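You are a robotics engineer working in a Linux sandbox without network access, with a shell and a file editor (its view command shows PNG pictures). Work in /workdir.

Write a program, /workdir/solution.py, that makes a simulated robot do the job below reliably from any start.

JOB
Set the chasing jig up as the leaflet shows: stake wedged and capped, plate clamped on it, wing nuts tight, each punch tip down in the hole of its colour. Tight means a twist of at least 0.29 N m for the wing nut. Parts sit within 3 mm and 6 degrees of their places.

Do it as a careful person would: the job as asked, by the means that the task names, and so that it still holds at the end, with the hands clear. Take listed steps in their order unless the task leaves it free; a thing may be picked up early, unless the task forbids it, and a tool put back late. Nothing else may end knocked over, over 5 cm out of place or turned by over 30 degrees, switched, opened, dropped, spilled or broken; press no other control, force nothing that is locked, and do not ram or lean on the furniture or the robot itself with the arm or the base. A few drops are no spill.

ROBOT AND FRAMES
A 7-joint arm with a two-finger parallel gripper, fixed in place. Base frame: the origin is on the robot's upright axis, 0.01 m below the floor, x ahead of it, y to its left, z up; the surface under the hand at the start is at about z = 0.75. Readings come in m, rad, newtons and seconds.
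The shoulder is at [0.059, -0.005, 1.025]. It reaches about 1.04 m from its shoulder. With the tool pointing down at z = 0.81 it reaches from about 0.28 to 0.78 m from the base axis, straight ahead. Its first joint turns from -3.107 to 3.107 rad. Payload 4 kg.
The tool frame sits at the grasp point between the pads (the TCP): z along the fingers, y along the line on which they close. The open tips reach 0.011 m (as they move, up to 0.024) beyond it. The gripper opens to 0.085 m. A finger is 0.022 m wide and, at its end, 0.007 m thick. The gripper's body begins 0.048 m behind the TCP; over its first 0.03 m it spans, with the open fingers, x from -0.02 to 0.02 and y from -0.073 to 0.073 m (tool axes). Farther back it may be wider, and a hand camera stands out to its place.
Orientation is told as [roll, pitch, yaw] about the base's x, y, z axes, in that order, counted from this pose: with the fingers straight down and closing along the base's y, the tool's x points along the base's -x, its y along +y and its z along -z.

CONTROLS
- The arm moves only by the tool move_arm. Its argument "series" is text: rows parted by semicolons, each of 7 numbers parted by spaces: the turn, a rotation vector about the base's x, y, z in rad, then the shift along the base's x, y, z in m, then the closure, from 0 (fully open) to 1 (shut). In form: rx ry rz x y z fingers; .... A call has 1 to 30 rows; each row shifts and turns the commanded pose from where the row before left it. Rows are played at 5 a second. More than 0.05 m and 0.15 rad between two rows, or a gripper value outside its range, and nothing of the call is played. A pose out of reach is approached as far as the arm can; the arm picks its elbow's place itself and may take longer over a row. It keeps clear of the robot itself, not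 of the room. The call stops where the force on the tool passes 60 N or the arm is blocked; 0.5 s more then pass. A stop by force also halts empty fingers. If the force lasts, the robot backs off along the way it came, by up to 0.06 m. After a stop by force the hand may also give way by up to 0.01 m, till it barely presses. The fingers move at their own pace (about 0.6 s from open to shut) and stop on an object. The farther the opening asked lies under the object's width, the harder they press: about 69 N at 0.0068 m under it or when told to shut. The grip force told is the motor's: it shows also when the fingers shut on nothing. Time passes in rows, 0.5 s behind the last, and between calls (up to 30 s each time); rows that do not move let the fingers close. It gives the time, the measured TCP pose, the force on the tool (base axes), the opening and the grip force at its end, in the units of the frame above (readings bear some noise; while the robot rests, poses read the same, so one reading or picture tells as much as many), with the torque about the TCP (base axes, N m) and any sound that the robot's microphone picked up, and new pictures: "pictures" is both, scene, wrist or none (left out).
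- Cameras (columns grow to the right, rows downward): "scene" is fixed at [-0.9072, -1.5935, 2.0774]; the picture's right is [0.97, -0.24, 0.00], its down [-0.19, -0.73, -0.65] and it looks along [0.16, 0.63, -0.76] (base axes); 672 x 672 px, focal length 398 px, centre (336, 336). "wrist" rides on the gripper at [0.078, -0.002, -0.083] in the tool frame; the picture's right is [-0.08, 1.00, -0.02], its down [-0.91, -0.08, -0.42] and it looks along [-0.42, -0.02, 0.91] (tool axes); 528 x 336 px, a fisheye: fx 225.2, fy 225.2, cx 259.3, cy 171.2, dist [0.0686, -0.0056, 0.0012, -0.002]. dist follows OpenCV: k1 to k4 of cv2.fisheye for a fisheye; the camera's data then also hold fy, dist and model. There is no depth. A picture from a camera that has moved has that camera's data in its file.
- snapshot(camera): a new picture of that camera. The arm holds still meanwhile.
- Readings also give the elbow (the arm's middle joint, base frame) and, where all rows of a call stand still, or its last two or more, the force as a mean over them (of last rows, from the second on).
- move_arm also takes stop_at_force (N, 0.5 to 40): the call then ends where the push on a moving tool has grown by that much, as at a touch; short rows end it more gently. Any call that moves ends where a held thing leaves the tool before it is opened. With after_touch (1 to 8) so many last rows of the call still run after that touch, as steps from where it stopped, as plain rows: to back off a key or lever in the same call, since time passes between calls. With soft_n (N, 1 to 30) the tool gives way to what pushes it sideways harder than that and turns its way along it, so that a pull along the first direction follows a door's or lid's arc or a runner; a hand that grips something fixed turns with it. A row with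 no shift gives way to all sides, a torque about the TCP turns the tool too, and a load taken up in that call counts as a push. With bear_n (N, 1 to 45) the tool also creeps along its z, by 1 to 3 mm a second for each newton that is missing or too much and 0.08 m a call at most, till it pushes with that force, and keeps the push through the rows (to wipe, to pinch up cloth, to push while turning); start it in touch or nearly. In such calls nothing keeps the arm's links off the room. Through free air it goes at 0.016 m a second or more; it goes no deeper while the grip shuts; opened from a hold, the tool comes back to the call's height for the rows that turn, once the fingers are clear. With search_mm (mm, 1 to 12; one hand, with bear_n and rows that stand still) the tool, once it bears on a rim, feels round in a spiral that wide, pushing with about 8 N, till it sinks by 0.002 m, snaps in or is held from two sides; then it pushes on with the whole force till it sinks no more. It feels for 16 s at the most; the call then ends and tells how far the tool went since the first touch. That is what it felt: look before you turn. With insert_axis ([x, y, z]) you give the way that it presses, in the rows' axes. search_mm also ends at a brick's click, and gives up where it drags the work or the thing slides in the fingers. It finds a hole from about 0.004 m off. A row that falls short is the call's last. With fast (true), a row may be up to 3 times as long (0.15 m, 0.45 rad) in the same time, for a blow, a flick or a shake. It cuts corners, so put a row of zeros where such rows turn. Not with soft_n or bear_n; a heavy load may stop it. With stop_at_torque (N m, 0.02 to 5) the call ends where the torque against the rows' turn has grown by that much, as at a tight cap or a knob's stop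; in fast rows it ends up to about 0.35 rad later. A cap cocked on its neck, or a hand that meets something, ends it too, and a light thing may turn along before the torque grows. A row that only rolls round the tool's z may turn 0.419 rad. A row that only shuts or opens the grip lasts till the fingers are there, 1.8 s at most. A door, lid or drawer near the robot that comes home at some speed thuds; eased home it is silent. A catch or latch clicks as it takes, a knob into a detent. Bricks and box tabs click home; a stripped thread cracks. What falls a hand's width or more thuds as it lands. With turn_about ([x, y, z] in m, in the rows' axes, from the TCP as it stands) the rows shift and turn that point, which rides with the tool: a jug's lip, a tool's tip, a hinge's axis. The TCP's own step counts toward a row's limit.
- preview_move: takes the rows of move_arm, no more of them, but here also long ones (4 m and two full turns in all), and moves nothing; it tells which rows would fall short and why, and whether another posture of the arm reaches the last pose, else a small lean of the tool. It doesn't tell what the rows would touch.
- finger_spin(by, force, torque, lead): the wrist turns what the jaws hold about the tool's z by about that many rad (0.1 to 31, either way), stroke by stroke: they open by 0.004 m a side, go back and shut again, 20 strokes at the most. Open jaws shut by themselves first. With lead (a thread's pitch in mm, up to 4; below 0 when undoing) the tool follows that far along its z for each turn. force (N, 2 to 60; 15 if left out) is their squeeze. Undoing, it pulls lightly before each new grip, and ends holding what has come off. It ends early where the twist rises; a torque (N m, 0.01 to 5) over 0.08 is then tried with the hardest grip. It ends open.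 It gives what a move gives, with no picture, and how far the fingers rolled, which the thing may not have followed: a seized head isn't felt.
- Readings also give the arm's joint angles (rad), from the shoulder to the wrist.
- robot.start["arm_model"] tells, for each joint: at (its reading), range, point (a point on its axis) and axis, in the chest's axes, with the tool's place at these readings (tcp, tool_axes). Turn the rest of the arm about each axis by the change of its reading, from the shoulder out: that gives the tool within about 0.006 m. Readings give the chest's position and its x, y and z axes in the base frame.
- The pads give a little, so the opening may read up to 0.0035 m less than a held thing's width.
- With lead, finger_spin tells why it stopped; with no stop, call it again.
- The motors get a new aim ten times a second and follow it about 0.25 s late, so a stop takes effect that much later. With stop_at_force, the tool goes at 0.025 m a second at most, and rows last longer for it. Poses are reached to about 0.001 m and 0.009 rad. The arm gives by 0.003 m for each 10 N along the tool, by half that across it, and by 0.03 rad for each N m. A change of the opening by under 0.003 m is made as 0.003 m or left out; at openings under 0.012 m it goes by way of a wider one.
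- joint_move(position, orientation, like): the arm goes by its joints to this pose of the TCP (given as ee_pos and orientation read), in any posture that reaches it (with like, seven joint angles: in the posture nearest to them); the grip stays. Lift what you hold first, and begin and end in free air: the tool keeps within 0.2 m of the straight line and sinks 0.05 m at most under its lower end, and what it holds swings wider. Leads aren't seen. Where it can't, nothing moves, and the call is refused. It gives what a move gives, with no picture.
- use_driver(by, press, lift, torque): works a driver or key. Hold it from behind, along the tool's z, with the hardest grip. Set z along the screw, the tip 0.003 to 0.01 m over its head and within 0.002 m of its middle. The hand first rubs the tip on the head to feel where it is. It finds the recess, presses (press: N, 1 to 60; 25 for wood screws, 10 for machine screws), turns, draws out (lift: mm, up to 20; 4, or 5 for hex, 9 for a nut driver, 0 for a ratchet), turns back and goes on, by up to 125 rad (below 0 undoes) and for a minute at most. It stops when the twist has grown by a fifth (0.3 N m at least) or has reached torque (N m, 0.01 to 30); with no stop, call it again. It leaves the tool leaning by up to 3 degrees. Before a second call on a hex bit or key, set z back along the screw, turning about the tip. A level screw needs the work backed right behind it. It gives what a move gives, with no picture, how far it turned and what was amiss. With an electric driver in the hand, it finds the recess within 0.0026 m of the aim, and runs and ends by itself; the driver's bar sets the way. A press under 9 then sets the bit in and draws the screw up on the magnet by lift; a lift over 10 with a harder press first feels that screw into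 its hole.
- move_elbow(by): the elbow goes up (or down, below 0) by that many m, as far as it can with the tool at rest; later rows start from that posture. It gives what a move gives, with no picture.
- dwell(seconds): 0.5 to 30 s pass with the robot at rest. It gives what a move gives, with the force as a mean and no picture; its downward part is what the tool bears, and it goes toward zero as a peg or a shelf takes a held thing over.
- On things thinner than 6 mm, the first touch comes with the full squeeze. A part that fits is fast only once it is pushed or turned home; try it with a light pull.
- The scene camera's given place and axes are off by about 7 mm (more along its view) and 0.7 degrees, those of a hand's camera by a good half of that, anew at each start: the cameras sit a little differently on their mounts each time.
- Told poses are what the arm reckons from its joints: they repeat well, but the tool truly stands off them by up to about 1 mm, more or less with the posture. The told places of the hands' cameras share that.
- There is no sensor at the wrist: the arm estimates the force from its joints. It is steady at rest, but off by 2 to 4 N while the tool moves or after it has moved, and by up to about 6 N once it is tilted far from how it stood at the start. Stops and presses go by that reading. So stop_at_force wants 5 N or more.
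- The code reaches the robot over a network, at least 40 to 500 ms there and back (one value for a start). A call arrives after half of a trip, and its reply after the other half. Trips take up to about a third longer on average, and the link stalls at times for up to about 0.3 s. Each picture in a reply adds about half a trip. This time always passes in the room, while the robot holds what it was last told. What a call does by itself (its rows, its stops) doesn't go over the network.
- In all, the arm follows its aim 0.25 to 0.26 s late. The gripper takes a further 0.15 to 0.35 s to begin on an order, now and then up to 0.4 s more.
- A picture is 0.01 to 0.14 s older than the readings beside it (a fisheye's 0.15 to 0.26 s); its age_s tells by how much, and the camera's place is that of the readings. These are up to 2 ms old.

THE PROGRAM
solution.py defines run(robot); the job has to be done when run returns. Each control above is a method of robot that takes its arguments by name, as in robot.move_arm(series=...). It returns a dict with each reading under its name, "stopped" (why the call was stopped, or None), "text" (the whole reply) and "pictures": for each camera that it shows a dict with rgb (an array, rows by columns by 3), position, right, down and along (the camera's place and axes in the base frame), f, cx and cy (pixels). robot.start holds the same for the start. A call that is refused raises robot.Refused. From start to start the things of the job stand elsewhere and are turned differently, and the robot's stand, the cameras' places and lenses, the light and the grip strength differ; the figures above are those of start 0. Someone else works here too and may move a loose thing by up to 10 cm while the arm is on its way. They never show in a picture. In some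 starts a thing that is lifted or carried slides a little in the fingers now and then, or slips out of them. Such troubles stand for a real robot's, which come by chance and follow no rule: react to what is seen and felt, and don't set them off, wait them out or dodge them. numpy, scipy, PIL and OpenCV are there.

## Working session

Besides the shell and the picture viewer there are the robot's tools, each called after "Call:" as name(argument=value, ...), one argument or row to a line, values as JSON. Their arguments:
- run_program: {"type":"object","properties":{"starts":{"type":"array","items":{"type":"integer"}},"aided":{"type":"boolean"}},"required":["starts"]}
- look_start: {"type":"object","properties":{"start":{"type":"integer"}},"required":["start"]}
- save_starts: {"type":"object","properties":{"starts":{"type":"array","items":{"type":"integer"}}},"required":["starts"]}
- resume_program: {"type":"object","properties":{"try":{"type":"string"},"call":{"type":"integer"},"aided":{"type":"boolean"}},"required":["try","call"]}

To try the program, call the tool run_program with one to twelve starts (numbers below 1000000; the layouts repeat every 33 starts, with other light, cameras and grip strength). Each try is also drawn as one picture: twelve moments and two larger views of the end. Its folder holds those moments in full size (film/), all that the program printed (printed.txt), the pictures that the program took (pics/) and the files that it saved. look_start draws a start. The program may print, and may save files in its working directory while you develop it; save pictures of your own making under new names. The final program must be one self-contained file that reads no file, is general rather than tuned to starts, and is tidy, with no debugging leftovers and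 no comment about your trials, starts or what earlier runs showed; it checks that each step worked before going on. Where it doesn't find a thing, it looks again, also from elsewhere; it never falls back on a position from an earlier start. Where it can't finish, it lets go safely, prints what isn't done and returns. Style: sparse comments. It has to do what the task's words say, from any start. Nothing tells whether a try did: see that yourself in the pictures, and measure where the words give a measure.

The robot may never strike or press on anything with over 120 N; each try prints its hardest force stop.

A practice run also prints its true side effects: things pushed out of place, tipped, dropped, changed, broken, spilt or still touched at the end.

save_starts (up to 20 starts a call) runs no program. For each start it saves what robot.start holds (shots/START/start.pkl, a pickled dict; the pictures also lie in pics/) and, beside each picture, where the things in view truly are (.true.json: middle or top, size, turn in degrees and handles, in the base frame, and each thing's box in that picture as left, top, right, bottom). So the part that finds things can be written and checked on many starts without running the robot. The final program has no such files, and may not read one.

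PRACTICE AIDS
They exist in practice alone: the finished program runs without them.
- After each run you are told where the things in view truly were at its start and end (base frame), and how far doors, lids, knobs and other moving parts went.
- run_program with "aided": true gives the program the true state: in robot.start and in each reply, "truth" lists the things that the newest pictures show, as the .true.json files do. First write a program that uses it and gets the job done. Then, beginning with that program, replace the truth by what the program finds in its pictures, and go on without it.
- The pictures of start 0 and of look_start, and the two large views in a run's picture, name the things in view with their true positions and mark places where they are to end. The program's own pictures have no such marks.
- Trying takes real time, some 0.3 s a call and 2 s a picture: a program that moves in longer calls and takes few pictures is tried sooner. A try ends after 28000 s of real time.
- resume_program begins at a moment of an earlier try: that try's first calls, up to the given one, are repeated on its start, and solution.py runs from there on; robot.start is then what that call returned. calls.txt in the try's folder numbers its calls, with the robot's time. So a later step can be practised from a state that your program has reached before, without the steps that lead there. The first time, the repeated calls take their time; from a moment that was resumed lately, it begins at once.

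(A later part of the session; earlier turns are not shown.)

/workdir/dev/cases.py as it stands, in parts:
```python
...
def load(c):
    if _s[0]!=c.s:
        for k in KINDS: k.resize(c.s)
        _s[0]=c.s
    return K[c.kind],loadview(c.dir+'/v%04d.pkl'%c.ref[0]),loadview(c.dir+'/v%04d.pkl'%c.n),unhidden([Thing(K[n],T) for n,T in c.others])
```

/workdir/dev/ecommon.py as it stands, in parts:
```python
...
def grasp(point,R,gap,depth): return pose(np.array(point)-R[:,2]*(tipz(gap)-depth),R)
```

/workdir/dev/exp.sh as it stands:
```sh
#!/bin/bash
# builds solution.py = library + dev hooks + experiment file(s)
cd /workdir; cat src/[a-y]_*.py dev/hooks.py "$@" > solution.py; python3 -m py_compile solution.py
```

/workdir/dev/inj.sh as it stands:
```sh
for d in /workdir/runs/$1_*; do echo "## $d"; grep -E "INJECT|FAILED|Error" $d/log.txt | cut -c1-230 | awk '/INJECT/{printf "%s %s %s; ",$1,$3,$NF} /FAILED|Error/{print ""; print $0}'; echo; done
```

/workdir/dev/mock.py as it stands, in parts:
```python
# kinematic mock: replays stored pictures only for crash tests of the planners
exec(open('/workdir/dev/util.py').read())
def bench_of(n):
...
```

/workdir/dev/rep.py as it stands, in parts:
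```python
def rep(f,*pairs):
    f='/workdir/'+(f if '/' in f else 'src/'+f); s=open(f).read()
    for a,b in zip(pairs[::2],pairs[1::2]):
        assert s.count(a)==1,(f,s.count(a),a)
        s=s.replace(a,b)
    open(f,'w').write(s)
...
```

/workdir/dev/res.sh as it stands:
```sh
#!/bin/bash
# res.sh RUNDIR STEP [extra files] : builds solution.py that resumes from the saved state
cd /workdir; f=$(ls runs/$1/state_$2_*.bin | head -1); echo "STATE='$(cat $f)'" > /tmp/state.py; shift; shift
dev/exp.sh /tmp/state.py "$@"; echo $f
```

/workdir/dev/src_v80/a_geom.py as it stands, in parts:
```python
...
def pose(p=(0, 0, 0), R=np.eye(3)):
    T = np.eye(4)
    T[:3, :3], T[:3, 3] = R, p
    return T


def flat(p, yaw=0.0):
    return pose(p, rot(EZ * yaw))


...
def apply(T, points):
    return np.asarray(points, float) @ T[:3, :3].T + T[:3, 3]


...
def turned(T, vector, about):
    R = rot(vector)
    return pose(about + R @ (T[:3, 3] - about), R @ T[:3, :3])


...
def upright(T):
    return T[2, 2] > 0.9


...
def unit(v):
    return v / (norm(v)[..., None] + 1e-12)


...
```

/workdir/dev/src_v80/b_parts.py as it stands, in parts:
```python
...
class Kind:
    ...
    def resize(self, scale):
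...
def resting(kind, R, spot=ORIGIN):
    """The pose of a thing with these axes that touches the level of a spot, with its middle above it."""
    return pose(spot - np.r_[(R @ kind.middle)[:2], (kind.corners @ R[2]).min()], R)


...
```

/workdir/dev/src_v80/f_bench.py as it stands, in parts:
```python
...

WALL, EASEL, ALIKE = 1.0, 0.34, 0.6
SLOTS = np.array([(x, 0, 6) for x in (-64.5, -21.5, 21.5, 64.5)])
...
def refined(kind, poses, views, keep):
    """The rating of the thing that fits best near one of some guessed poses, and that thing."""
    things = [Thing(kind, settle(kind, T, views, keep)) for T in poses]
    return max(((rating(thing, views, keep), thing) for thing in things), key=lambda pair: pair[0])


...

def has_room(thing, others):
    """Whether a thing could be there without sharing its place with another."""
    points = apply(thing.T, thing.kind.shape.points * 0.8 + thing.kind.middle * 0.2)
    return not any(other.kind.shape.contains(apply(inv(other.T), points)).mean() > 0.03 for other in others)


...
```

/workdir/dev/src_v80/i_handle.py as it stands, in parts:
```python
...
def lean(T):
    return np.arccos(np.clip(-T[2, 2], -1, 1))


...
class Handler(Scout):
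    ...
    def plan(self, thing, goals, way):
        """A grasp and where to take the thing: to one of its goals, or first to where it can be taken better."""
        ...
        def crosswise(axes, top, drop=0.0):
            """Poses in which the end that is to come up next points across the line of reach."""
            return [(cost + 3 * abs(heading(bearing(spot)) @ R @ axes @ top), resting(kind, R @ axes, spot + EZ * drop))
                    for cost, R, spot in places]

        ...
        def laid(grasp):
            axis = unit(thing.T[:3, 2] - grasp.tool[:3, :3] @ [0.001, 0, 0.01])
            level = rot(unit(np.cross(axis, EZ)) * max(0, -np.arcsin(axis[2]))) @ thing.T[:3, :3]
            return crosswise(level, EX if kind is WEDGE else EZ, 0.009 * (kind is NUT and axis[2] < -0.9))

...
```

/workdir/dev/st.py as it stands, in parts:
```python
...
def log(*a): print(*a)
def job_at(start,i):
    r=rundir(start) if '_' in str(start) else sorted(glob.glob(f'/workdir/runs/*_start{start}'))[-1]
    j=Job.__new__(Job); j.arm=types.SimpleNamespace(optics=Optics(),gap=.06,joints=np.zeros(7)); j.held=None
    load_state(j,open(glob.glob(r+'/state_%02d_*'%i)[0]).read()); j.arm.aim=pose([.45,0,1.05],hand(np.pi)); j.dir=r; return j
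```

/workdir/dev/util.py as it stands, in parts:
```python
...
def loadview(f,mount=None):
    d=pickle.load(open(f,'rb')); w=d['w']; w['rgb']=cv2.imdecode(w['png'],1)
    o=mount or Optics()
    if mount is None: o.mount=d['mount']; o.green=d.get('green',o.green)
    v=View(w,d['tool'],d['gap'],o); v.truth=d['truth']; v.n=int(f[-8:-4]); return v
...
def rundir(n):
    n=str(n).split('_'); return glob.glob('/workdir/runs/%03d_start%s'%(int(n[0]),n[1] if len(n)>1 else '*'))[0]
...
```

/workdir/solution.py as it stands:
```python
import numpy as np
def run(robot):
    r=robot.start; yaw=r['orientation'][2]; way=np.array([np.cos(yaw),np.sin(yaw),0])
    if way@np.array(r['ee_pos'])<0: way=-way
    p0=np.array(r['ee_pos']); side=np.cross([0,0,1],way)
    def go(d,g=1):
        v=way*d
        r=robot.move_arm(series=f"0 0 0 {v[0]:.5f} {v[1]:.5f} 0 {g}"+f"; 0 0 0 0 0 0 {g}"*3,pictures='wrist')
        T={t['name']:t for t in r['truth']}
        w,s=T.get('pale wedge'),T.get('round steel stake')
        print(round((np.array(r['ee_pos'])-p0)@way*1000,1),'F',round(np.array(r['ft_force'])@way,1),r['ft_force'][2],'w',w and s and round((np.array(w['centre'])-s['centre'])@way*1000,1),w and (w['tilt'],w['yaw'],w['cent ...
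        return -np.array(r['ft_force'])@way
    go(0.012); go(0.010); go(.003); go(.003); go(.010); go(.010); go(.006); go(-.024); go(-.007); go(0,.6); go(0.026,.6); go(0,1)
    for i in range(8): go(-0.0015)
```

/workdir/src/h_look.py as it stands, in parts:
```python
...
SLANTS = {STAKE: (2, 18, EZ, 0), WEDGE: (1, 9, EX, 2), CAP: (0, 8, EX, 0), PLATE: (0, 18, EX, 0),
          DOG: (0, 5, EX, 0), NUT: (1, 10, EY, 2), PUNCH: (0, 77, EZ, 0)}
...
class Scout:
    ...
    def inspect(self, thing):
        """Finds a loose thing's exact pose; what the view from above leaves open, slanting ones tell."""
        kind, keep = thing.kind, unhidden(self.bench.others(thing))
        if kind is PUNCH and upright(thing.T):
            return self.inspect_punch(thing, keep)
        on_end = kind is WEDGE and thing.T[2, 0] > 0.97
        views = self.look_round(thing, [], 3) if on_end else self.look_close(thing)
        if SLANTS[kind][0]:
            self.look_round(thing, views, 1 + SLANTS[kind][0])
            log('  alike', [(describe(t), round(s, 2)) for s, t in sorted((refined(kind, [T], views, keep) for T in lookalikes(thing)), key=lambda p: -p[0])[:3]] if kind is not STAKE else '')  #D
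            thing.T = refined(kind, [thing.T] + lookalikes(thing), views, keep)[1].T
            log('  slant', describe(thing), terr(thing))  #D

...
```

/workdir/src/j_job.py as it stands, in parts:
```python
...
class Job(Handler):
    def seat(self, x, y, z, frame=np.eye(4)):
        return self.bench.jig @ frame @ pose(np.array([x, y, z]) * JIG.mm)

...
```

```bash
cd /workdir && cat > dev/shear.py <<'E'
exec(open('/workdir/dev/util.py').read())
import re
out=[]
for r in sorted(glob.glob('/workdir/runs/0[2-9]*')):
    try: L=open(r+'/log.txt').read().split('\n')
    except: continue
    j=[l for l in L if '] jig [' in l]
    if not j: continue
    s=float(j[0].split()[-1]); z=float(re.findall(r'[-\d.]+',j[0].split('jig')[1])[2]); WEDGE.step=float(sys.argv[1]); WEDGE.resize(s)
    for i,l in enumerate(L):
        if 'sighted wedge 0.04' in l and 'rest 0/0 0 |' in l and (l.strip().endswith('tilt 0') or 'tilt 176' in l):
            nxt=[m for m in L[i+1:i+3] if 'slant' in m]
            if not nxt: continue
            a,b=int(l[1:l.index(']')]),int(nxt[0][1:nxt[0].index(']')])
            fs=[f for f in sorted(glob.glob(r+'/v*.pkl')) if int(f[-8:-4])<=b][-2 if a<b else -3:]
            V=[loadview(f) for f in fs]
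            t=[t for v in V for t in v.truth or [] if 'wedge' in t['name']]
            if not t: continue
            t=t[-1]; keep=None
            sc,w=refined(WEDGE,[resting(WEDGE,rot(EZ*(t['yaw']+d)*DEG),np.r_[t['centre'][:2],z]) for d in (90,-90)],V,keep)
            def place(x):
                S=flat(x[:3],x[3]); S[0,2]+=x[4]; S[0,3]-=x[4]*.008; S[0,0]*=1+x[5]; return w.T@S
            F=Fit(WEDGE.shape,V,place,[0,0,0,0,.039,0],[.002,.002,.001,.05,.2,.02],(3,2,2,2),keep)
            G=Fit(WEDGE.shape,V[1:],place,[0,0,0,0,.039,0],[.002,.002,.001,.05,.2,.02],(3,2,2,2),keep)
            ray=unit(w.middle-V[-1].eye)@w.T[:3,:3]
            print(r[14:],a,t['tilt'],round(sc,2),len(V),'shear %.3f %.3f'%(F.x[4],G.x[4]),round(F.x[5],3),ray.round(2))
E
python3 dev/shear.py 1.5 | sort -k3,3n -k7,7n | awk '{print $1,$2,$3,$4,$5,$7,$8,$9,$10,$11,$12,$13}'
```

```text
054_start152 76 0 1.2 2 -0.120 -0.048 -0.013 [-0.4 0.62 -0.67] 
054_start152 78 0 1.2 2 -0.120 -0.048 -0.013 [-0.4 0.62 -0.67] 
078_start3070 233 0 1.21 2 -0.082 -0.035 -0.006 [-0.36 -0.67 -0.65] 
045_start101 68 0 1.32 2 -0.068 -0.063 -0.006 [ 0.08 0.81 -0.58]
048_start126 61 0 1.33 2 -0.068 -0.059 -0.005 [ 0.02 -0.68 -0.73]
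050_start134 65 0 1.35 2 -0.065 -0.070 -0.008 [ 0.07 0.8 -0.6
050_start143 69 0 1.11 2 -0.064 -0.060 -0.012 [ 0.17 -0.71 -0.68]
078_start3072 130 0 1.33 2 -0.061 -0.063 -0.007 [-0. 0.83 -0.55] 
039_start100 68 0 1.25 2 -0.055 -0.036 0.0 [-0.35 -0.62 -0.7 ]
036_start52 77 0 1.23 2 -0.050 -0.022 -0.007 [ 0.02 0.83 -0.56]
036_start52 79 0 1.23 2 -0.050 -0.022 -0.007 [ 0.02 0.83 -0.56]
079_start3078 105 0 1.38 2 -0.049 -0.060 -0.01 [ 0.02 0.77 -0.63]
079_start3080 205 0 1.33 3 -0.040 -0.043 -0.007 [ 0.03 0.83 -0.55]
039_start109 127 0 1.31 2 -0.039 -0.038 -0.013 [ 0.15 0.77 -0.62]
054_start146 69 0 1.34 2 -0.039 -0.032 -0.012 [ 0.27 -0.6 -0.76]
078_start3070 258 0 1.34 2 -0.039 -0.051 -0.002 [ 0.03 0.76 -0.65]
036_start54 101 0 1.31 2 -0.034 -0.020 -0.002 [-0.17 -0.84 -0.52] 
039_start111 63 0 1.24 2 -0.034 -0.009 0.001 [ 0.43 -0.67 -0.6
036_start52 67 0 1.28 2 -0.033 -0.033 -0.006 [ 0.01 0.83 -0.56]
050_start141 65 0 1.3 2 -0.032 -0.042 -0.01 [-0.01 -0.67 -0.74] 
054_start149 71 0 1.31 2 -0.031 -0.023 -0.005 [-0.08 0.72 -0.69] 
079_start3077 143 0 1.11 3 -0.031 -0.024 -0.006 [-0.09 -0.78 -0.61] 
045_start113 69 0 1.36 2 -0.030 -0.032 -0.002 [ 0.07 -0.61 -0.79]
048_start128 76 0 1.34 2 -0.029 -0.025 -0.001 [ 0. 0.56 -0.83]
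050_start133 67 0 1.27 2 -0.028 -0.028 -0.007 [ 0.19 -0.62 -0.76]
036_start39 67 0 1.38 2 -0.027 -0.016 -0.002 [ 0.09 -0.85 -0.53]
039_start108 73 0 1.29 2 -0.027 -0.034 -0.006 [-0.01 -0.74 -0.68] 
048_start127 66 0 1.34 2 -0.027 0.005 -0.006 [-0.27 -0.71 -0.64] 
048_start130 65 0 1.26 2 -0.027 -0.023 -0.008 [-0.01 -0.76 -0.65] 
054_start153 72 0 1.32 2 -0.027 -0.008 -0.001 [-0.19 -0.77 -0.61] 
045_start114 67 0 1.21 2 -0.026 -0.024 -0.007 [-0.2 -0.77 -0.61] 
078_start3071 99 0 1.28 2 -0.025 -0.010 -0.008 [ 0.49 -0.56 -0.67]
048_start122 65 0 1.24 2 -0.024 -0.019 -0.008 [ 0.13 -0.8 -0.59]
050_start137 68 0 1.23 2 -0.024 -0.025 -0.005 [-0.14 -0.79 -0.6 ]
050_start138 70 0 1.32 2 -0.023 -0.005 -0.008 [ 0.02 -0.81 -0.59]
079_start3080 166 0 1.35 2 -0.023 -0.018 -0.013 [-0.06 0.83 -0.55] 
036_start54 145 0 1.14 2 -0.022 -0.016 -0.001 [ 0.03 -0.62 -0.78]
045_start119 68 0 1.29 2 -0.022 0.014 -0.002 [-0.18 0.76 -0.63] 
050_start142 105 0 1.1 2 -0.021 -0.028 -0.0 [-0.13 -0.7 -0.71] 
054_start144 64 0 1.31 2 -0.021 -0.006 -0.011 [ 0.39 -0.65 -0.65]
048_start121 92 0 1.3 2 -0.020 -0.013 -0.002 [ 0.04 0.82 -0.57]
078_start3069 160 0 1.28 2 -0.020 -0.020 -0.005 [ 0.03 0.78 -0.62]
039_start103 66 0 1.38 2 -0.019 -0.018 -0.004 [-0.11 -0.79 -0.61] 
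036_start54 124 0 1.25 2 -0.018 -0.028 -0.004 [-0.03 0.75 -0.66] 
078_start3073 200 0 1.32 2 -0.018 -0.021 -0.001 [-0.05 -0.8 -0.59] 
079_start3079 200 0 1.2 2 -0.018 -0.017 -0.005 [-0.04 0.84 -0.54] 
048_start131 65 0 1.23 2 -0.017 -0.011 -0.002 [ 0.18 -0.78 -0.6
054_start156 92 0 1.29 2 -0.015 -0.015 -0.009 [-0.08 0.83 -0.56] 
039_start104 65 0 1.24 2 -0.014 -0.015 -0.003 [-0.09 -0.77 -0.63] 
048_start123 89 0 1.24 2 -0.014 -0.021 -0.004 [-0.05 0.84 -0.53] 
045_start109 64 0 1.33 2 -0.013 -0.010 -0.004 [-0.2 0.76 -0.62] 
048_start123 68 0 1.29 2 -0.013 -0.012 -0.005 [ 0.15 0.73 -0.67]
050_start140 68 0 1.25 2 -0.013 -0.004 -0.002 [-0.02 -0.78 -0.62] 
036_start44 69 0 1.32 2 -0.012 -0.014 0.0 [ 0.05 -0.73 -0.68]
079_start3081 253 0 1.27 3 -0.012 -0.018 -0.006 [-0.05 -0.79 -0.61] 
045_start116 69 0 1.15 2 -0.011 -0.028 -0.004 [ 0.08 0.79 -0.6
054_start156 67 0 1.25 2 -0.011 -0.019 -0.009 [ 0.09 0.72 -0.69]
036_start40 68 0 1.36 2 -0.010 -0.019 -0.002 [ 0.04 -0.81 -0.59]
045_start109 84 0 1.18 2 -0.010 -0.016 0.001 [-0.12 -0.65 -0.75] 
079_start3079 177 0 1.28 2 -0.010 -0.021 0.0 [-0.18 0.82 -0.54] 
054_start147 73 0 1.25 2 -0.009 -0.022 -0.0 [-0.2 -0.76 -0.62] 
054_start145 70 0 1.28 2 -0.008 -0.000 0.002 [-0.07 0.85 -0.53] 
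054_start148 89 0 1.25 2 -0.008 -0.021 -0.004 [ 0. 0.75 -0.67]
078_start3074 126 0 1.28 2 -0.008 -0.021 -0.001 [-0.3 -0.46 -0.83] 
050_start136 66 0 1.31 2 -0.007 -0.024 -0.002 [-0.08 -0.82 -0.57] 
050_start139 72 0 1.34 2 -0.006 -0.020 -0.008 [-0.01 -0.83 -0.56] 
054_start148 65 0 1.28 2 -0.005 -0.011 -0.0 [ 0.14 0.73 -0.66]
054_start157 65 0 1.26 2 -0.005 -0.017 -0.0 [-0.19 -0.6 -0.77] 
079_start3075 133 0 1.26 2 -0.005 -0.015 -0.003 [ 0.05 -0.78 -0.63]
036_start41 69 0 1.25 2 -0.004 0.004 -0.013 [ 0.08 -0.84 -0.53]
081_start3086 71 0 1.24 2 -0.003 -0.022 -0.006 [-0.03 0.75 -0.66] 
039_start102 67 0 1.35 2 -0.002 -0.035 -0.006 [-0.01 0.79 -0.62] 
039_start109 107 0 1.33 2 -0.001 -0.006 -0.005 [-0.21 0.75 -0.62] 
048_start125 63 0 1.36 2 -0.001 -0.010 -0.004 [-0.03 0.75 -0.66] 
079_start3076 194 0 1.34 2 -0.001 -0.012 -0.001 [ 0.07 -0.78 -0.62]
079_start3075 165 0 1.3 3 0.001 -0.006 -0.005 [-0.45 -0.48 -0.75] 
054_start153 96 0 1.28 2 0.002 -0.009 -0.002 [ 0.2 0.76 -0.61]
050_start142 82 0 1.27 2 0.003 -0.002 -0.0 [-0.22 0.79 -0.57] 
079_start3079 308 0 1.19 3 0.005 -0.003 -0.0 [ 0.15 0.72 -0.68]
048_start121 65 0 1.16 2 0.006 -0.013 0.0 [ 0.02 -0.82 -0.57]
048_start129 73 0 1.37 2 0.006 0.013 -0.012 [ 0.3 0.75 -0.59]
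048_start129 75 0 1.37 2 0.006 0.013 -0.012 [ 0.3 0.75 -0.59]
050_start132 76 0 1.31 2 0.007 -0.000 -0.007 [ 0.03 0.84 -0.54]
078_start3069 182 0 1.26 2 0.008 -0.011 -0.002 [-0.02 0.78 -0.62] 
054_start153 121 0 1.28 2 0.009 0.012 -0.005 [ 0.48 -0.47 -0.74]
078_start3071 126 0 1.34 2 0.011 -0.003 -0.008 [-0.01 0.75 -0.66] 
079_start3077 107 0 1.27 2 0.014 0.002 -0.002 [ 0.07 -0.79 -0.61]
050_start133 89 0 1.29 2 0.015 0.005 -0.001 [ 0.21 0.74 -0.64]
054_start151 71 0 1.35 2 0.017 0.011 -0.009 [ 0.15 0.82 -0.55]
079_start3081 159 0 1.28 2 0.017 0.031 -0.002 [ 0.39 0.7 -0.6
039_start100 88 0 1.29 2 0.018 0.024 -0.002 [ 0.24 0.79 -0.56]
048_start129 62 0 0.69 2 0.063 0.061 -0.003 [ 0.57 0.63 -0.54]
079_start3082 184 0 1.27 2 0.066 -0.011 -0.002 [ 0. 0.79 -0.61]
078_start3074 264 176 1.06 2 0.048 0.065 -0.003 [-0.2 0.57 -0.79] 
078_start3070 282 176 1.33 2 0.058 0.047 -0.002 [ 0.07 0.76 -0.65]
078_start3072 188 176 1.25 2 0.076 0.067 -0.003 [ 0.18 0.57 -0.8
078_start3074 251 176 1.05 3 0.083 0.081 -0.007 [ 0.44 -0.42 -0.8
```

```bash
cd /workdir && python3 - <<'E'
exec(open('dev/rep.py').read())
rep('f_bench.py','''def has_room(thing, others):''','''def either_way_up(T, views, keep):
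    """The pose of a wedge, turned over if its ends lean as they do when it lies on its slope."""
    def place(x):
        return T @ flat(x[:3], x[3]) @ pose(R=[[1 + x[4], 0, x[5]], EY, EZ])

    fit = Fit(WEDGE.shape, views, place, np.zeros(6), [0.002, 0.002, 0.001, 0.05, 0.02, 0.2], (3, 2, 2, 2), keep)
    log('shear', round(fit.x[5], 3))  #D
    midline = T[:3, :3] @ unit(EX - EZ * TAPER / 2)
    return turned(T, midline * np.pi, apply(T, EZ * 7.25 * WEDGE.mm)) if fit.x[5] > TAPER / 2 else T


def has_room(thing, others):''',
"WALL, EASEL, ALIKE = 1.0, 0.34, 0.6","WALL, EASEL, ALIKE, TAPER = 1.0, 0.34, 0.6, 0.077")
rep('h_look.py','''            log('  slant',''','''        if kind is WEDGE and upright(thing.T):
            thing.T = either_way_up(thing.T, views[1:], keep)
        if SLANTS[kind][0]:  #D
            log('  slant',''')
s=open('dev/shear.py').read()
s=s.replace("S=flat(x[:3],x[3]); S[0,2]+=x[4]; S[0,3]-=x[4]*.008; S[0,0]*=1+x[5]; return w.T@S","return w.T@flat(x[:3],x[3])@pose(R=[[1+x[5],0,x[4]],EY,EZ])").replace(".039","0")
open('dev/shear.py','w').write(s)
E
python3 dev/shear.py 3 | sort -k3,3n -k8,8n | awk '{print $1,$2,$3,$4,$5,$8}' | tail -12
cat > /tmp/w.py <<'E'
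exec(open('/workdir/dev/st.py').read())
for st in ('78_3070','78_3072','78_3074','79_3075','79_3076','79_3077','81_3086'):
    j=job_at(st,3); w=[t for t in j.bench.loose if t.kind is WEDGE][0]; T=w.T
    w.T=turned(T,T[:3,:3]@unit(EX-EZ*TAPER/2)*np.pi,apply(T,EZ*7.25*WEDGE.mm)); t=time.time()
    m=j.plan(w,[j.seat(-34,0,45)],j.bench.jig[:3,0]); print(st,round((w.floor-j.bench.z)*1000,1),m and (m[2],m[1][2,:3].round(2),round(lean(m[0].tool)/DEG),inv(m[0].hold)[:3,3].round(3),round(lean(m[1]@inv(m[0].hold))/DEG)),round(time.time()-t,1))
E
python3 /tmp/w.py
```

```text
054_start151 71 0 1.34 2 0.007
045_start119 68 0 1.3 2 0.010
054_start153 121 0 1.29 2 0.010
048_start129 73 0 1.37 2 0.011
048_start129 75 0 1.37 2 0.011
048_start129 62 0 0.69 2 0.014
039_start100 88 0 1.28 2 0.020
079_start3081 159 0 1.28 2 0.026
078_start3074 251 176 1.04 3 -0.011
078_start3070 282 176 1.34 2 0.043
078_start3074 264 176 1.06 2 0.055
078_start3072 188 176 1.25 2 0.057
plan wedge inf
  detour stood 7.83
78_3070 -0.0 (False, array([1., 0., 0.]), 43, array([-0.023,  0.   , -0.011]), 54) 2.9
plan wedge inf
  detour stood 7.12
78_3072 0.0 (False, array([1., 0., 0.]), 20, array([-0.008,  0.   , -0.012]), 74) 3.1
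plan wedge inf
  detour stood 5.56
78_3074 -0.0 (False, array([1., 0., 0.]), 30, array([-0.026,  0.   , -0.011]), 64) 4.1
plan wedge inf
  detour stood 6.47
79_3075 0.0 (False, array([1., 0., 0.]), 40, array([-0.031,  0.   , -0.011]), 54) 1.6
plan wedge inf
  detour stood 4.29
79_3076 -0.0 (False, array([1., 0., 0.]), 40, array([-0.034,  0.   , -0.009]), 54) 2.8
plan wedge inf
  detour laid 3.26
79_3077 0.1 (False, array([-1.  ,  0.  , -0.01]), 30, array([-0.046,  0.   , -0.01 ]), 55) 1.9
plan wedge inf
  detour stood 4.06
81_3086 -0.0 (False, array([1., 0., 0.]), 40, array([-0.034,  0.   , -0.01 ]), 54) 1.8
```

```bash
cd /workdir && python3 - <<'E'
exec(open('dev/rep.py').read())
rep('i_handle.py','''            axis = unit(thing.T[:3, 2] - grasp.tool[:3, :3] @ [0.001, 0, 0.01])
''','''            if kind is WEDGE:
                return crosswise(thing.T[:3, :3], EX)
            axis = unit(thing.T[:3, 2] - grasp.tool[:3, :3] @ [0.001, 0, 0.01])
''',"crosswise(level, EX if kind is WEDGE else EZ, 0.009","crosswise(level, EZ, 0.009")
s=open('dev/shear.py').read()
s=s.replace("return w.T@flat(x[:3],x[3])@pose(R=[[1+x[5],0,x[4]],EY,EZ])","return w.T@flat(x[:3],x[3])@pose(-EX*x[4]*float(sys.argv[2]),R=[[1+x[5],0,x[4]],EY,EZ])").replace("[0,0,0,0,0,0]","[0,0,0,0,.039,0]").replace("(3,2,2,2)","eval(sys.argv[3])")
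open('dev/shear.py','w').write(s)
E
for a in "3 0.008 3,2,2,2" "3 0 5,3,2,2" "1.5 0 5,3,2,2" "1.5 0.008 5,3,2,2" "2 0 5,3,2,2"; do echo "$a: $(python3 dev/shear.py $a | sort -k3,3n -k8,8n | awk '{print $8}' | tail -9 | tr '\n' ' ')"; done; python3 /tmp/w.py | grep -v plan
```

```text
3 0.008 3,2,2,2: 0.014 0.014 0.024 0.030 0.061 0.050 0.065 0.065 0.078 
3 0 5,3,2,2: 0.012 0.015 0.022 0.028 0.061 -0.030 0.045 0.058 0.059 
1.5 0 5,3,2,2: 0.012 0.016 0.023 0.030 0.060 0.044 0.062 0.064 0.079 
1.5 0.008 5,3,2,2: 0.013 0.015 0.024 0.031 0.061 0.047 0.065 0.067 0.080 
2 0 5,3,2,2: 0.012 0.016 0.023 0.030 0.058 0.043 0.060 0.065 0.078 
  detour stood 7.83
78_3070 -0.0 (False, array([1., 0., 0.]), 43, array([-0.023,  0.   , -0.011]), 54) 2.9
  detour stood 7.12
78_3072 0.0 (False, array([1., 0., 0.]), 20, array([-0.008,  0.   , -0.012]), 74) 3.2
  detour stood 5.56
78_3074 -0.0 (False, array([1., 0., 0.]), 30, array([-0.026,  0.   , -0.011]), 64) 4.2
  detour stood 6.47
79_3075 0.0 (False, array([1., 0., 0.]), 40, array([-0.031,  0.   , -0.011]), 54) 1.6
  detour stood 4.29
79_3076 -0.0 (False, array([1., 0., 0.]), 40, array([-0.034,  0.   , -0.009]), 54) 2.9
  detour laid 2.92
79_3077 0.1 (False, array([-0.08,  0.  , -1.  ]), 10, array([-0.007,  0.   , -0.012]), 10) 1.9
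  detour stood 4.06
81_3086 -0.0 (False, array([1., 0., 0.]), 40, array([-0.034,  0.   , -0.01 ]), 54) 1.9
```

```bash
cd /workdir && python3 - <<'E'
exec(open('dev/rep.py').read())
rep('f_bench.py','''pose(R=[[1 + x[4], 0, x[5]], EY, EZ])''','''pose(-EX * x[5] * 0.008, [[1 + x[4], 0, x[5]], EY, EZ])''',
'''    fit = Fit(WEDGE.shape, views, place, np.zeros(6), [0.002, 0.002, 0.001, 0.05, 0.02, 0.2], (3, 2, 2, 2), keep)
''','''    spread = [0.002, 0.002, 0.001, 0.05, 0.02, 0.2]
    fit = Fit(WEDGE.shape, views, place, [0, 0, 0, 0, 0, TAPER / 2], spread, (3, 2, 2, 2), keep)
''')
E
grep -c REFUSED <(head -276 runs/078_start3070/trace.txt); sed -n 272,277p runs/078_start3070/trace.txt | cut -c1-140; echo "LAST=5" > /tmp/l.py; dev/res.sh 078_start3070 03 /tmp/l.py
```

```text
1
272 move_arm {'n': 4, 'd': [0.0, 0.0, 12.0], 'g': 23.7} -> ee_pos=[0.0378, 0.5266, 0.9136] orientation=[-0.033, -0.073, -1.438] ft_force=[0.
273 move_arm {'n': 2, 'd': [0.0, 0.0, 0.0], 'g': 23.7} -> ee_pos=[0.0375, 0.5264, 0.9141] orientation=[-0.032, -0.073, -1.438] ft_force=[-0.
274 move_arm {'n': 1, 'd': [0.0, 0.0, 0.0], 'g': 0.0} -> ee_pos=[0.0375, 0.5264, 0.9141] orientation=[-0.032, -0.073, -1.438] ft_force=[0.0,
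275 move_arm {'n': 3, 'd': [0.0, 0.0, 0.0], 'g': 0.0} -> ee_pos=[0.0375, 0.5264, 0.9141] orientation=[-0.032, -0.073, -1.438] ft_force=[-0.1
276 move_arm {'n': 1, 'd': [0.0, 0.0, 0.0], 'g': 85.0} -> ee_pos=[0.0375, 0.5264, 0.9141] orientation=[-0.032, -0.073, -1.438] ft_force=[0.0
277 joint_move {'position': [0.028492198191452742, 0.5121029432862314, 0.924724096447849], 'orientation': [0.0, 0.17453292519943298, -1.5707
runs/078_start3070/state_03_229.bin
```

Call:
resume_program(
  try="078_start3070",
  call=275,
  aided=true,
)

```text
start 3070: the program ran to its end; ended at 1201 s after 161 calls; force stops 0; side effects: cb keeper was pushed out of place; picture: runs/088_start3070/film.png
truly, at the start (base frame, m): round steel stake middle [0.479, 0.55, 0.78], turned -40.0 degrees; pale wedge middle [0.284, 0.725, 0.753], turned 74.0 degrees; leather cap middle [0.075, 0.672, 0.751], turned 110.0 degrees; fish scale plate middle [0.181, 0.516, 0.752], turned 113.0 degrees; clamp dog middle [0.521, -0.011, 0.748], turned -169.0 degrees; clamp dog middle [0.628, -0.033, 0.748], turned 28.0 degrees; clamp dog middle [0.6, 0.12, 0.748], turned -87.0 degrees; red banded punch middle [0.72, 0.108, 0.796], turned -13.0 degrees; green banded punch middle [0.697, 0.143, 0.796], turned -20.0 degrees; wing nut middle [0.862, 0.11, 0.75], turned -87.0 degrees; wing nut middle [0.553, 0.065, 0.75], turned 147.0 degrees
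truly, at the end (base frame, m): round steel stake middle [0.403, 0.343, 0.811], turned -51.0 degrees; pale wedge middle [0.389, 0.332, 0.796], turned -49.0 degrees; leather cap middle [0.075, 0.672, 0.751], turned 110.0 degrees; fish scale plate middle [0.181, 0.516, 0.752], turned 113.0 degrees; clamp dog middle [0.521, -0.011, 0.748], turned -169.0 degrees; clamp dog middle [0.628, -0.033, 0.748], turned 28.0 degrees; clamp dog middle [0.6, 0.12, 0.748], turned -87.0 degrees; red banded punch middle [0.72, 0.108, 0.796], turned -13.0 degrees; yellow banded punch middle [0.675, 0.178, 0.796], turned -138.0 degrees; green banded punch middle [0.697, 0.143, 0.796], turned -20.0 degrees; blue banded punch middle [0.652, 0.214, 0.796], turned 7.0 degrees; wing nut middle [0.702, 0.26, 0.75], turned -48.0 degrees; wing nut middle [0.862, 0.11, 0.75], turned -87.0 degrees; wing nut middle [0.553, 0.065, 0.75], turned 147.0 degrees; stake keeper middle [0.359, 0.64, 0.762], turned -84.0 degrees
The chasing jig is set up.
```

```bash
cd /workdir && cut -c1-150 runs/088_start3070/log.txt | grep -v alike
```

```text
[0] ===== 3 feed the wedge t 818.9 cpu 1
[2] TROUBLE the wedge is not where it was
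[5] sighted wedge 0.16 0.64 rest 0/0 37 | err [266.9  57.3  41.5] yaw -25.0 tilt 90 
[11] sighted wedge 0.16 0.67 rest 90/90 37 | err [263.8  56.2  37.8] yaw -32.8 tilt 90 
[31] stock [('plate', np.float64(1.24)), ('keeper', np.float64(1.23)), ('punch stand', np.float64(1.19)), ('punch', np.int64(0)), ('punch', np.int64(2
[35] sighted wedge 0.04 1.22 rest 90/90 0 | err [4.5 2.2 0.3] yaw -12.5 tilt 90 
[39] sighted wedge 0.04 1.19 rest 90/90 0 | err [4.6 2.2 0.3] yaw -12.4 tilt 90 
[39]   slant rest 90/90 | err [4.5 2.2 0.3] yaw -12.4 tilt 90 
[39] plan wedge inf
[39]   detour stood 8.46
[39]   detour laid 1.45
[42] hover wedge 1.09 [0.1 0.1 0. ] | err [4.6 2.3 0.3] yaw -12.7 tilt 90 
[45] gripped wedge 1.6 37.5 lean 0
[46] ref [-0.2 -0.7  0. ] | err [4.1 1.6 0.3] yaw 2.4 tilt 90 
[54] reseat wedge 1.71 1.72 [ 0.3 -0.1 -0.2] [ 0.  -0.6  0.2] | err [0.2 4.3 0.5] yaw 29.4 tilt 90  gap 1.6
[55] set down -0.1
[59] sighted wedge 0.04 1.13 rest 90/90 0 | err [0.5 4.6 0.3] yaw -4.5 tilt 90 
[64] sighted wedge 0.04 1.17 rest 90/90 0 | err [0.7 4.8 0.4] yaw -4.8 tilt 90 
[64]   slant rest 90/90 | err [0.6 4.8 0.5] yaw -4.8 tilt 90 
[64] plan wedge inf
[64]   detour stood 7.68
[68] hover wedge 1.09 [-0.3 -0.2  0. ] | err [0.3 4.6 0.5] yaw -4.7 tilt 90 
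[70] gripped wedge 1.6 38.4 lean 30
[71] ref [ 0.5 -0.6 -0.3] | err [-0.1  5.1  0.6] yaw -0.1 tilt 91 
[79] reseat wedge 1.64 1.66 [-0.  -0.3 -0.5] [ 0.1 -0.   0.1] | err [2.9 4.  1.2] yaw 0.8 tilt 94  gap 1.6
[80] set down 1.3
[94]   slant rest 90/-180 | err [ 0.1 -0.6  1.5] yaw 0.5 tilt 90 
[94] plan wedge inf
[94]   detour righted 5.93
[100] hover wedge 1.34 [-0.4 -0.4 -0. ] | err [-0.2 -1.   1.5] yaw -0.2 tilt 90 
[102] gripped wedge 0.3 37.3 lean 50
[103] ref [0.4 0.3 0.5] | err [0.7 0.6 1.8] yaw -0.9 tilt 90 
[111] reseat wedge 1.38 1.48 [ 0.1  0.2 -1.2] [-0.  -0.2 -0.1] | err [2.4 0.6 2.1] yaw 0.1 tilt 0  gap 0.3
[112] set down 0.9
[118] sighted wedge 0.04 1.24 rest 0/0 0 | err [-2.6 -1.4  0.1] yaw 0.1 tilt 0 
[122] sighted wedge 0.04 1.26 rest 0/0 0 | err [-0.1 -0.1  0.1] yaw 0.3 tilt 0 
[122] shear -0.002
[122]   slant rest 0/0 | err [-0.1 -0.1  0.2] yaw 0.3 tilt 0 
[122] plan wedge 0.78
[126] hover wedge 1.22 [-0.1  0.   0. ] | err [-0.2 -0.1  0.2] yaw 0.2 tilt 0 
[128] gripped wedge 0.3 38.4 lean 0
[129] ref [-0.   0.2 -0. ] | err [-0.2 -0.2  0.4] yaw 0.3 tilt 0 
[137] reseat wedge 1.75 1.83 [ 0.4 -0.2 -2.5] [-0.   1.8  0.3] | err [-1.   0.2  1. ] yaw -0.2 tilt 0  gap 0.3
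[137] jig shift [-0.6 -0.3  0. ] 0.96
[140] pressed -1.8 [1.1 1.5 0. ] [ 0.8 -0.6 -2.5]
[142] ===== 4 drive the wedge t 1171.5 cpu 85
[148] pushed wedge -0.7 [-3.7 -5.1  1.8] lean 0
[152] confirm wedge 0.42 [-0.3 -1.6  0. ] | err [-0.3 -0.4  0.4] yaw -0.4 tilt 0 
[156] confirm wedge 0.86 [ 0.6  0.5 -0. ] | err [-0.3 -0.4  0.4] yaw -0.4 tilt 0 
[157] ===== end t 1194.9
[160] END stake | err [-0.1  0.8  0.2] yaw 1.6 tilt 0 
[160] END wedge | err [-0.3 -0.4  0.4] yaw -0.4 tilt 0 
```

```bash
cd /workdir && cat > /tmp/k.py <<'E'
exec(open('/workdir/dev/util.py').read())
for r in ('78_3070','88_3070'):
    last=None
    for f in sorted(glob.glob(rundir(r)+'/v*.pkl')):
        t=[(t['centre'],t['yaw']) for t in pickle.load(open(f,'rb'))['truth'] or [] if 'keeper' in t['name']]
        if t and t!=last: print(r,f[-8:],t); last=t
E
python3 /tmp/k.py; grep -c REFUSED <(head -188 runs/078_start3072/trace.txt);  dev/res.sh 078_start3072 03 /tmp/l.py
```

```text
78_3070 0007.pkl [([0.375, 0.581, 0.762], -79.0)]
78_3070 0155.pkl [([0.359, 0.64, 0.762], -84.0)]
88_3070 0002.pkl [([0.359, 0.64, 0.762], -84.0)]
0
runs/078_start3072/state_03_126.bin
```

```bash
cd /workdir && awk '/===== 2/,/===== 3/' runs/078_start3070/log.txt | grep -v "alike\|propped" | cut -c1-130 | head -50
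```

```text
[35] ===== 2 set the stake t 82.0 cpu 74
[39] sighted stake 0.04 1.31 rest 0/0 0 | err [-0.4 -0.3 -0.4] yaw 39.8 tilt 0 
[45]   slant rest 0/0 | err [-0.3  0.4 -0.2] yaw 0.7 tilt 0 
[45] plan stake 0.82
[50] hover stake 1.01 [ 0.4  0.2 -0. ] | err [ 0.1  0.6 -0.2] yaw -0.8 tilt 0 
[53] gripped stake 0.4 37.7 lean 10
[54] ref [-0.2 -0.4 -0. ] | err [ 0.6  0.4 -0.3] yaw 0.0 tilt 0 
[61] INJECT stake 0.66
[61] TROUBLE injected
[62] DROPPED stake at [0.443  0.4467 0.2034] from [0.4789 0.5505]
[62] TROUBLE the stake is not where it was
[66] sighted stake 0.16 0.6 rest 79/-29 38 | err [  6.1 -11.   21.4] yaw 25.5 tilt 177 
[94] stock [('plate', np.float64(1.28)), ('punch stand', np.float64(1.17)), ('punch', np.int64(0)), ('punch', np.int64(2)), ('punc
[96] TROUBLE the stake is not where it was
[98] sighted stake 0.16 0.61 rest 180/0 0 | err [ 2.7 -1.8 -1.4] yaw -40.5 tilt 177 
[102] sighted stake 0.16 0.58 rest 180/0 0 | err [ 2.6 -1.9 -1.4] yaw -37.4 tilt 177 
[104] sighted stake 0.16 0.64 rest 180/0 0 | err [ 2.3 -1.9 -1.4] yaw -39.2 tilt 177 
[106] sighted stake 0.16 0.71 rest 180/0 0 | err [ 2.2 -2.1 -1.4] yaw -22.7 tilt 177 
[122] stock [('plate', np.float64(1.3)), ('punch stand', np.float64(1.18)), ('punch', np.int64(0)), ('punch', np.int64(2)), ('punc
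[139] stock [('plate', np.float64(1.28)), ('punch stand', np.float64(1.22)), ('punch', np.int64(0)), ('punch', np.int64(2)), ('pun
[142] sighted stake 0.04 0.64 rest 180/0 0 | err [ 0.5 -1.7 -1.4] yaw -19.5 tilt 177 
[146]   slant rest 180/0 | err [ 2.1 -2.  -1.3] yaw -32.4 tilt 177 
[146] plan stake inf
[146]   detour laid 5.74
[151] hover stake 0.85 [-0.8 -0.4 -0. ] | err [ 1.3 -2.3 -1.3] yaw -32.0 tilt 177 
[154] gripped stake -0.4 37.6 lean 50
[155] ref [ 0.1 -0.   0.2] | err [-0.4  0.  -0. ] yaw 0.4 tilt 180 
[163] reseat stake 1.62 1.61 [-0.   0.4  0.2] [0.  0.4 0.1] | err [ 0.2 -0.3 -0. ] yaw -0.5 tilt 91  gap 0.0
[164] set down -0.7
[170] sighted stake 0.04 0.94 rest 90/-51 0 | err [-0.1  0.3  1.3] yaw 0.7 tilt 90 
[174]   slant rest 90/-45 | err [-0.3  0.2  1. ] yaw 0.7 tilt 90 
[174] plan stake inf
[174]   detour righted 5.11
[177] REFUSED 30 [ 1.45  0.61 -0.07  1.63  0.95  0.9   1.28] [ 0.78  0.72 -0.    1.3  -0.57  1.19  1.8 ]
[182] hover stake 0.99 [ 0.1 -0.2 -0. ] | err [-0.2  0.1  1. ] yaw 0.6 tilt 90 
[184] gripped stake -0.4 37.6 lean 30
[185] ref [0.1 0.8 0.1] | err [0.2 0.6 1.1] yaw 0.3 tilt 90 
[193] reseat stake 1.55 1.47 [ 0.1 -0.5 -0.1] [ 0.1 -0.2 -0.2] | err [0.4 0.7 0.2] yaw -0.0 tilt 0  gap 0.0
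[194] set down -0.0
[200] sighted stake 0.04 1.23 rest 0/0 0 | err [-0.1 -0.5 -0.4] yaw -27.5 tilt 0 
[206]   slant rest 0/0 | err [ 1.  -0.1 -0.3] yaw 0.7 tilt 0 
[206] plan stake 0.27
[212] hover stake 0.95 [-0.5 -0.  -0. ] | err [ 0.5 -0.2 -0.3] yaw 0.5 tilt 0 
[215] gripped stake 0.0 38.2 lean 0
[216] ref [ 0.6 -0.2  0. ] | err [ 0.2 -0.3  0. ] yaw 1.5 tilt 0 
[224] reseat stake 1.51 1.51 [ 0.1  0.3 -0.4] [-0.1  0.4  0. ] | err [-0.1 -0.6 -0.1] yaw 0.9 tilt 0  gap 0.0
[224] jig shift [ 0.2  0.  -0. ] 0.78
[226] pressed 0.6 [ 0.2 -0.1  0.6] [-0.5 -1.7  1.9]
[229] confirm stake 0.66 [ 0.3  0.8 -0. ] | err [-0.1 -0.2  0.2] yaw 1.6 tilt 0 
[229] ===== 3 feed the wedge t 732.8 cpu 441
```

Call:
resume_program(
  try="078_start3072",
  call=188,
  aided=true,
)

```text
start 3072: the program ran to its end; ended at 653 s after 55 calls; force stops 0; side effects: none; picture: runs/089_start3072/film.png
truly, at the start (base frame, m): round steel stake middle [0.29, 0.79, 0.773], turned -105.0 degrees; pale wedge middle [-0.003, 0.619, 0.744], turned -30.0 degrees; leather cap middle [-0.045, 0.682, 0.743], turned -77.0 degrees; fish scale plate middle [0.093, 0.487, 0.743], turned 122.0 degrees; clamp dog middle [0.556, 0.093, 0.739], turned -113.0 degrees; clamp dog middle [0.632, 0.329, 0.739], turned -33.0 degrees; clamp dog middle [0.54, -0.017, 0.739], turned 21.0 degrees; red banded punch middle [0.623, 0.184, 0.79], turned -175.0 degrees; yellow banded punch middle [0.558, 0.248, 0.79], turned 27.0 degrees; green banded punch middle [0.525, 0.279, 0.79], turned -68.0 degrees; blue banded punch middle [0.59, 0.216, 0.79], turned 40.0 degrees; wing nut middle [0.333, 0.107, 0.742], turned 140.0 degrees; wing nut middle [0.694, 0.229, 0.742], turned -6.0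 degrees; wing nut middle [0.645, -0.005, 0.742], turned -118.0 degrees; punch stand middle [0.574, 0.232, 0.76], turned -44.0 degrees
truly, at the end (base frame, m): round steel stake middle [0.301, 0.375, 0.808], turned 136.0 degrees; pale wedge middle [0.287, 0.362, 0.786], turned 136.0 degrees; leather cap middle [-0.045, 0.682, 0.743], turned -77.0 degrees; fish scale plate middle [0.093, 0.486, 0.743], turned 122.0 degrees; clamp dog middle [0.556, 0.093, 0.739], turned -113.0 degrees; clamp dog middle [0.632, 0.329, 0.739], turned -33.0 degrees; clamp dog middle [0.54, -0.017, 0.739], turned 21.0 degrees; red banded punch middle [0.623, 0.184, 0.79], turned -175.0 degrees; yellow banded punch middle [0.558, 0.248, 0.79], turned 27.0 degrees; green banded punch middle [0.525, 0.279, 0.79], turned -68.0 degrees; blue banded punch middle [0.59, 0.216, 0.79], turned 40.0 degrees; wing nut middle [0.333, 0.107, 0.742], turned 140.0 degrees; wing nut middle [0.694, 0.229, 0.742], turned -6.0 degrees; wing nut middle [0.645, -0.005, 0.742], turned -118.0 degrees; punch stand middle [0.574, 0.232, 0.76], turned -44.0 degrees; leaflet middle [0.551, 0.621, 0.859], turned -37.0 degrees
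The chasing jig is set up.
```

```bash
cd /workdir && cut -c1-150 runs/089_start3072/log.txt | grep -v "alike\|ref \|gripped\|hover"
```

```text
[0] ===== 3 feed the wedge t 517.0 cpu 1
[2] TROUBLE the wedge is not where it was
[5] sighted wedge 0.16 1.15 rest 90/90 0 | err [-0.3 -1.5  0.8] yaw -4.5 tilt 176 
[7] sighted wedge 0.04 1.12 rest 0/0 0 | err [ 0.5 -0.5  4.8] yaw 0.2 tilt 176 
[11] sighted wedge 0.04 1.17 rest 0/0 0 | err [ 0.5 -0.5  5.1] yaw 0.2 tilt 176 
[13] sighted wedge 0.04 1.16 rest 0/0 0 | err [ 0.4 -0.9  4.8] yaw 0.2 tilt 176 
[18] sighted wedge 0.04 1.16 rest 0/0 0 | err [ 0.6 -0.7  5.1] yaw 0.3 tilt 176 
[18] shear 0.033
[18]   slant rest 0/0 | err [ 0.6 -0.7  5.3] yaw 0.3 tilt 176 
[18] plan wedge 1.73
[34] reseat wedge 1.71 1.79 [-1.1 -1.  -1.9] [-0.  -0.3  0. ] | err [-0.3  0.1  4.6] yaw -0.2 tilt 176  gap 0.0
[34] jig shift [ 0.   0.1 -0. ] 0.72
[37] pressed -1.7 [ 0.8  1.6 -0.2] [-1.5 -1.1  0.3]
[39] ===== 4 drive the wedge t 618.3 cpu 10
[46] pushed wedge -1.1 [-4.4 -2.9  0.9] lean 10
[50] confirm wedge 0.74 [-0.4  0.   0. ] | err [-0.5 -1.3  4.7] yaw -0.2 tilt 177 
[51] ===== end t 643.6
[55] END stake | err [-0.4  0.2 -1.3] yaw -0.2 tilt 0 
[55] END wedge | err [-0.5 -1.3  4.7] yaw -0.2 tilt 177 
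```

```bash
cd /workdir && python3 - <<'E'
exec(open('dev/rep.py').read())
rep('f_bench.py',"if fit.x[5] > TAPER / 2 else T","if fit.x[5] > TAPER / 4 else T")
rep('h_look.py',"if kind is WEDGE and upright(thing.T):","if kind is WEDGE and upright(thing.T) and self.leniency:")
E
dev/res.sh 078_start3072 03 /tmp/l.py
```

```text
runs/078_start3072/state_03_126.bin
```

Call:
resume_program(
  try="078_start3072",
  call=188,
  aided=true,
)

```text
start 3072: the program ran to its end; ended at 793 s after 111 calls; force stops 0; side effects: none; picture: runs/090_start3072/film.png
truly, at the start (base frame, m): round steel stake middle [0.29, 0.79, 0.773], turned -105.0 degrees; pale wedge middle [-0.003, 0.619, 0.744], turned -30.0 degrees; leather cap middle [-0.045, 0.682, 0.743], turned -77.0 degrees; fish scale plate middle [0.093, 0.487, 0.743], turned 122.0 degrees; clamp dog middle [0.556, 0.093, 0.739], turned -113.0 degrees; clamp dog middle [0.632, 0.329, 0.739], turned -33.0 degrees; clamp dog middle [0.54, -0.017, 0.739], turned 21.0 degrees; red banded punch middle [0.623, 0.184, 0.79], turned -175.0 degrees; yellow banded punch middle [0.558, 0.248, 0.79], turned 27.0 degrees; green banded punch middle [0.525, 0.279, 0.79], turned -68.0 degrees; blue banded punch middle [0.59, 0.216, 0.79], turned 40.0 degrees; wing nut middle [0.333, 0.107, 0.742], turned 140.0 degrees; wing nut middle [0.694, 0.229, 0.742], turned -6.0 degrees; wing nut middle [0.645, -0.005, 0.742], turned -118.0 degrees; punch stand middle [0.574, 0.232, 0.76], turned -44.0 degrees
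truly, at the end (base frame, m): round steel stake middle [0.301, 0.375, 0.808], turned 136.0 degrees; pale wedge middle [0.287, 0.362, 0.791], turned -44.0 degrees; leather cap middle [-0.045, 0.682, 0.743], turned -77.0 degrees; fish scale plate middle [0.093, 0.486, 0.743], turned 122.0 degrees; clamp dog middle [0.556, 0.093, 0.739], turned -113.0 degrees; clamp dog middle [0.632, 0.329, 0.739], turned -33.0 degrees; clamp dog middle [0.54, -0.017, 0.739], turned 21.0 degrees; red banded punch middle [0.623, 0.184, 0.79], turned -175.0 degrees; yellow banded punch middle [0.558, 0.248, 0.79], turned 27.0 degrees; green banded punch middle [0.525, 0.279, 0.79], turned -68.0 degrees; blue banded punch middle [0.59, 0.216, 0.79], turned 40.0 degrees; wing nut middle [0.333, 0.107, 0.742], turned 140.0 degrees; wing nut middle [0.694, 0.229, 0.742], turned -6.0 degrees; wing nut middle [0.645, -0.005, 0.742], turned -118.0 degrees; punch stand middle [0.574, 0.232, 0.76], turned -44.0 degrees; leaflet middle [0.551, 0.621, 0.859], turned -37.0 degrees
The chasing jig is set up.
```

```bash
cd /workdir && cut -c1-150 runs/090_start3072/log.txt | grep -v "alike\|ref \|gripped\|hover"
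```

```text
[0] ===== 3 feed the wedge t 517.0 cpu 1
[2] TROUBLE the wedge is not where it was
[5] sighted wedge 0.16 1.15 rest 0/0 0 | err [ 0.8 -0.4  4.8] yaw 0.0 tilt 176 
[7] sighted wedge 0.04 1.12 rest 0/0 0 | err [ 0.6 -0.4  4.8] yaw 0.2 tilt 176 
[11] sighted wedge 0.04 1.18 rest 0/0 0 | err [ 0.6 -0.5  5.1] yaw 0.2 tilt 176 
[13] sighted wedge 0.04 1.16 rest 0/0 0 | err [ 0.4 -1.   4.8] yaw 0.3 tilt 176 
[18] sighted wedge 0.04 1.15 rest 0/0 0 | err [ 0.5 -0.9  5.1] yaw 0.2 tilt 176 
[18] shear 0.033
[18]   slant rest 176/0 | err [ 0.4 -0.8  0.3] yaw 0.3 tilt 176 
[18] plan wedge inf
[18]   detour stood 4.02
[33] reseat wedge 1.43 1.57 [-0.8  0.  -0.9] [-0.1 -0.4 -0.1] | err [-0.6 -0.  -0.6] yaw 0.0 tilt 90  gap 0.0
[34] set down -0.3
[45]   slant rest 90/-180 | err [-0.5 -0.5 -0.2] yaw 0.1 tilt 90 
[45] plan wedge inf
[45]   detour righted 8.65
[64] reseat wedge 1.12 0.96 [ 0.  -0.   0.1] [ 0.   0.1 -0. ] | err [-0.1  0.1 -0.1] yaw -0.0 tilt 0  gap 0.0
[65] set down 0.3
[70] sighted wedge 0.04 1.14 rest 0/0 0 | err [ 0.2 -0.5 -0.2] yaw -0.2 tilt 0 
[75] sighted wedge 0.04 1.23 rest 0/0 0 | err [-0.3 -0.5  0. ] yaw -0.1 tilt 0 
[75] shear -0.009
[75]   slant rest 0/0 | err [-0.2 -0.5  0.2] yaw -0.1 tilt 0 
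[75] plan wedge 1.4
[91] reseat wedge 1.86 1.89 [-0.2 -0.1 -0.3] [-0.  0.  0.] | err [-0.4 -0.1  0.3] yaw -0.3 tilt 0  gap 0.0
[91] jig shift [-0.3 -0.2  0. ] 1.0
[94] pressed -2.8 [1.5 2.4 0.1] [-0.2  0.4 -0.8]
[96] ===== 4 drive the wedge t 758.7 cpu 24
[102] pushed wedge -1.0 [-4.5 -4.2 -0.2] lean 10
[106] confirm wedge 0.8 [0.  1.4 0. ] | err [-0.5 -1.3 -0.3] yaw -0.2 tilt 1 
[107] ===== end t 783.6
[111] END stake | err [-0.4  0.2 -1.3] yaw -0.2 tilt 0 
[111] END wedge | err [-0.5 -1.3 -0.3] yaw -0.2 tilt 1 
```

```bash
cd /workdir && dev/exp.sh; df -h /workdir | tail -1
```

```text
/dev/vda        252G   18G   64G  22% /
```

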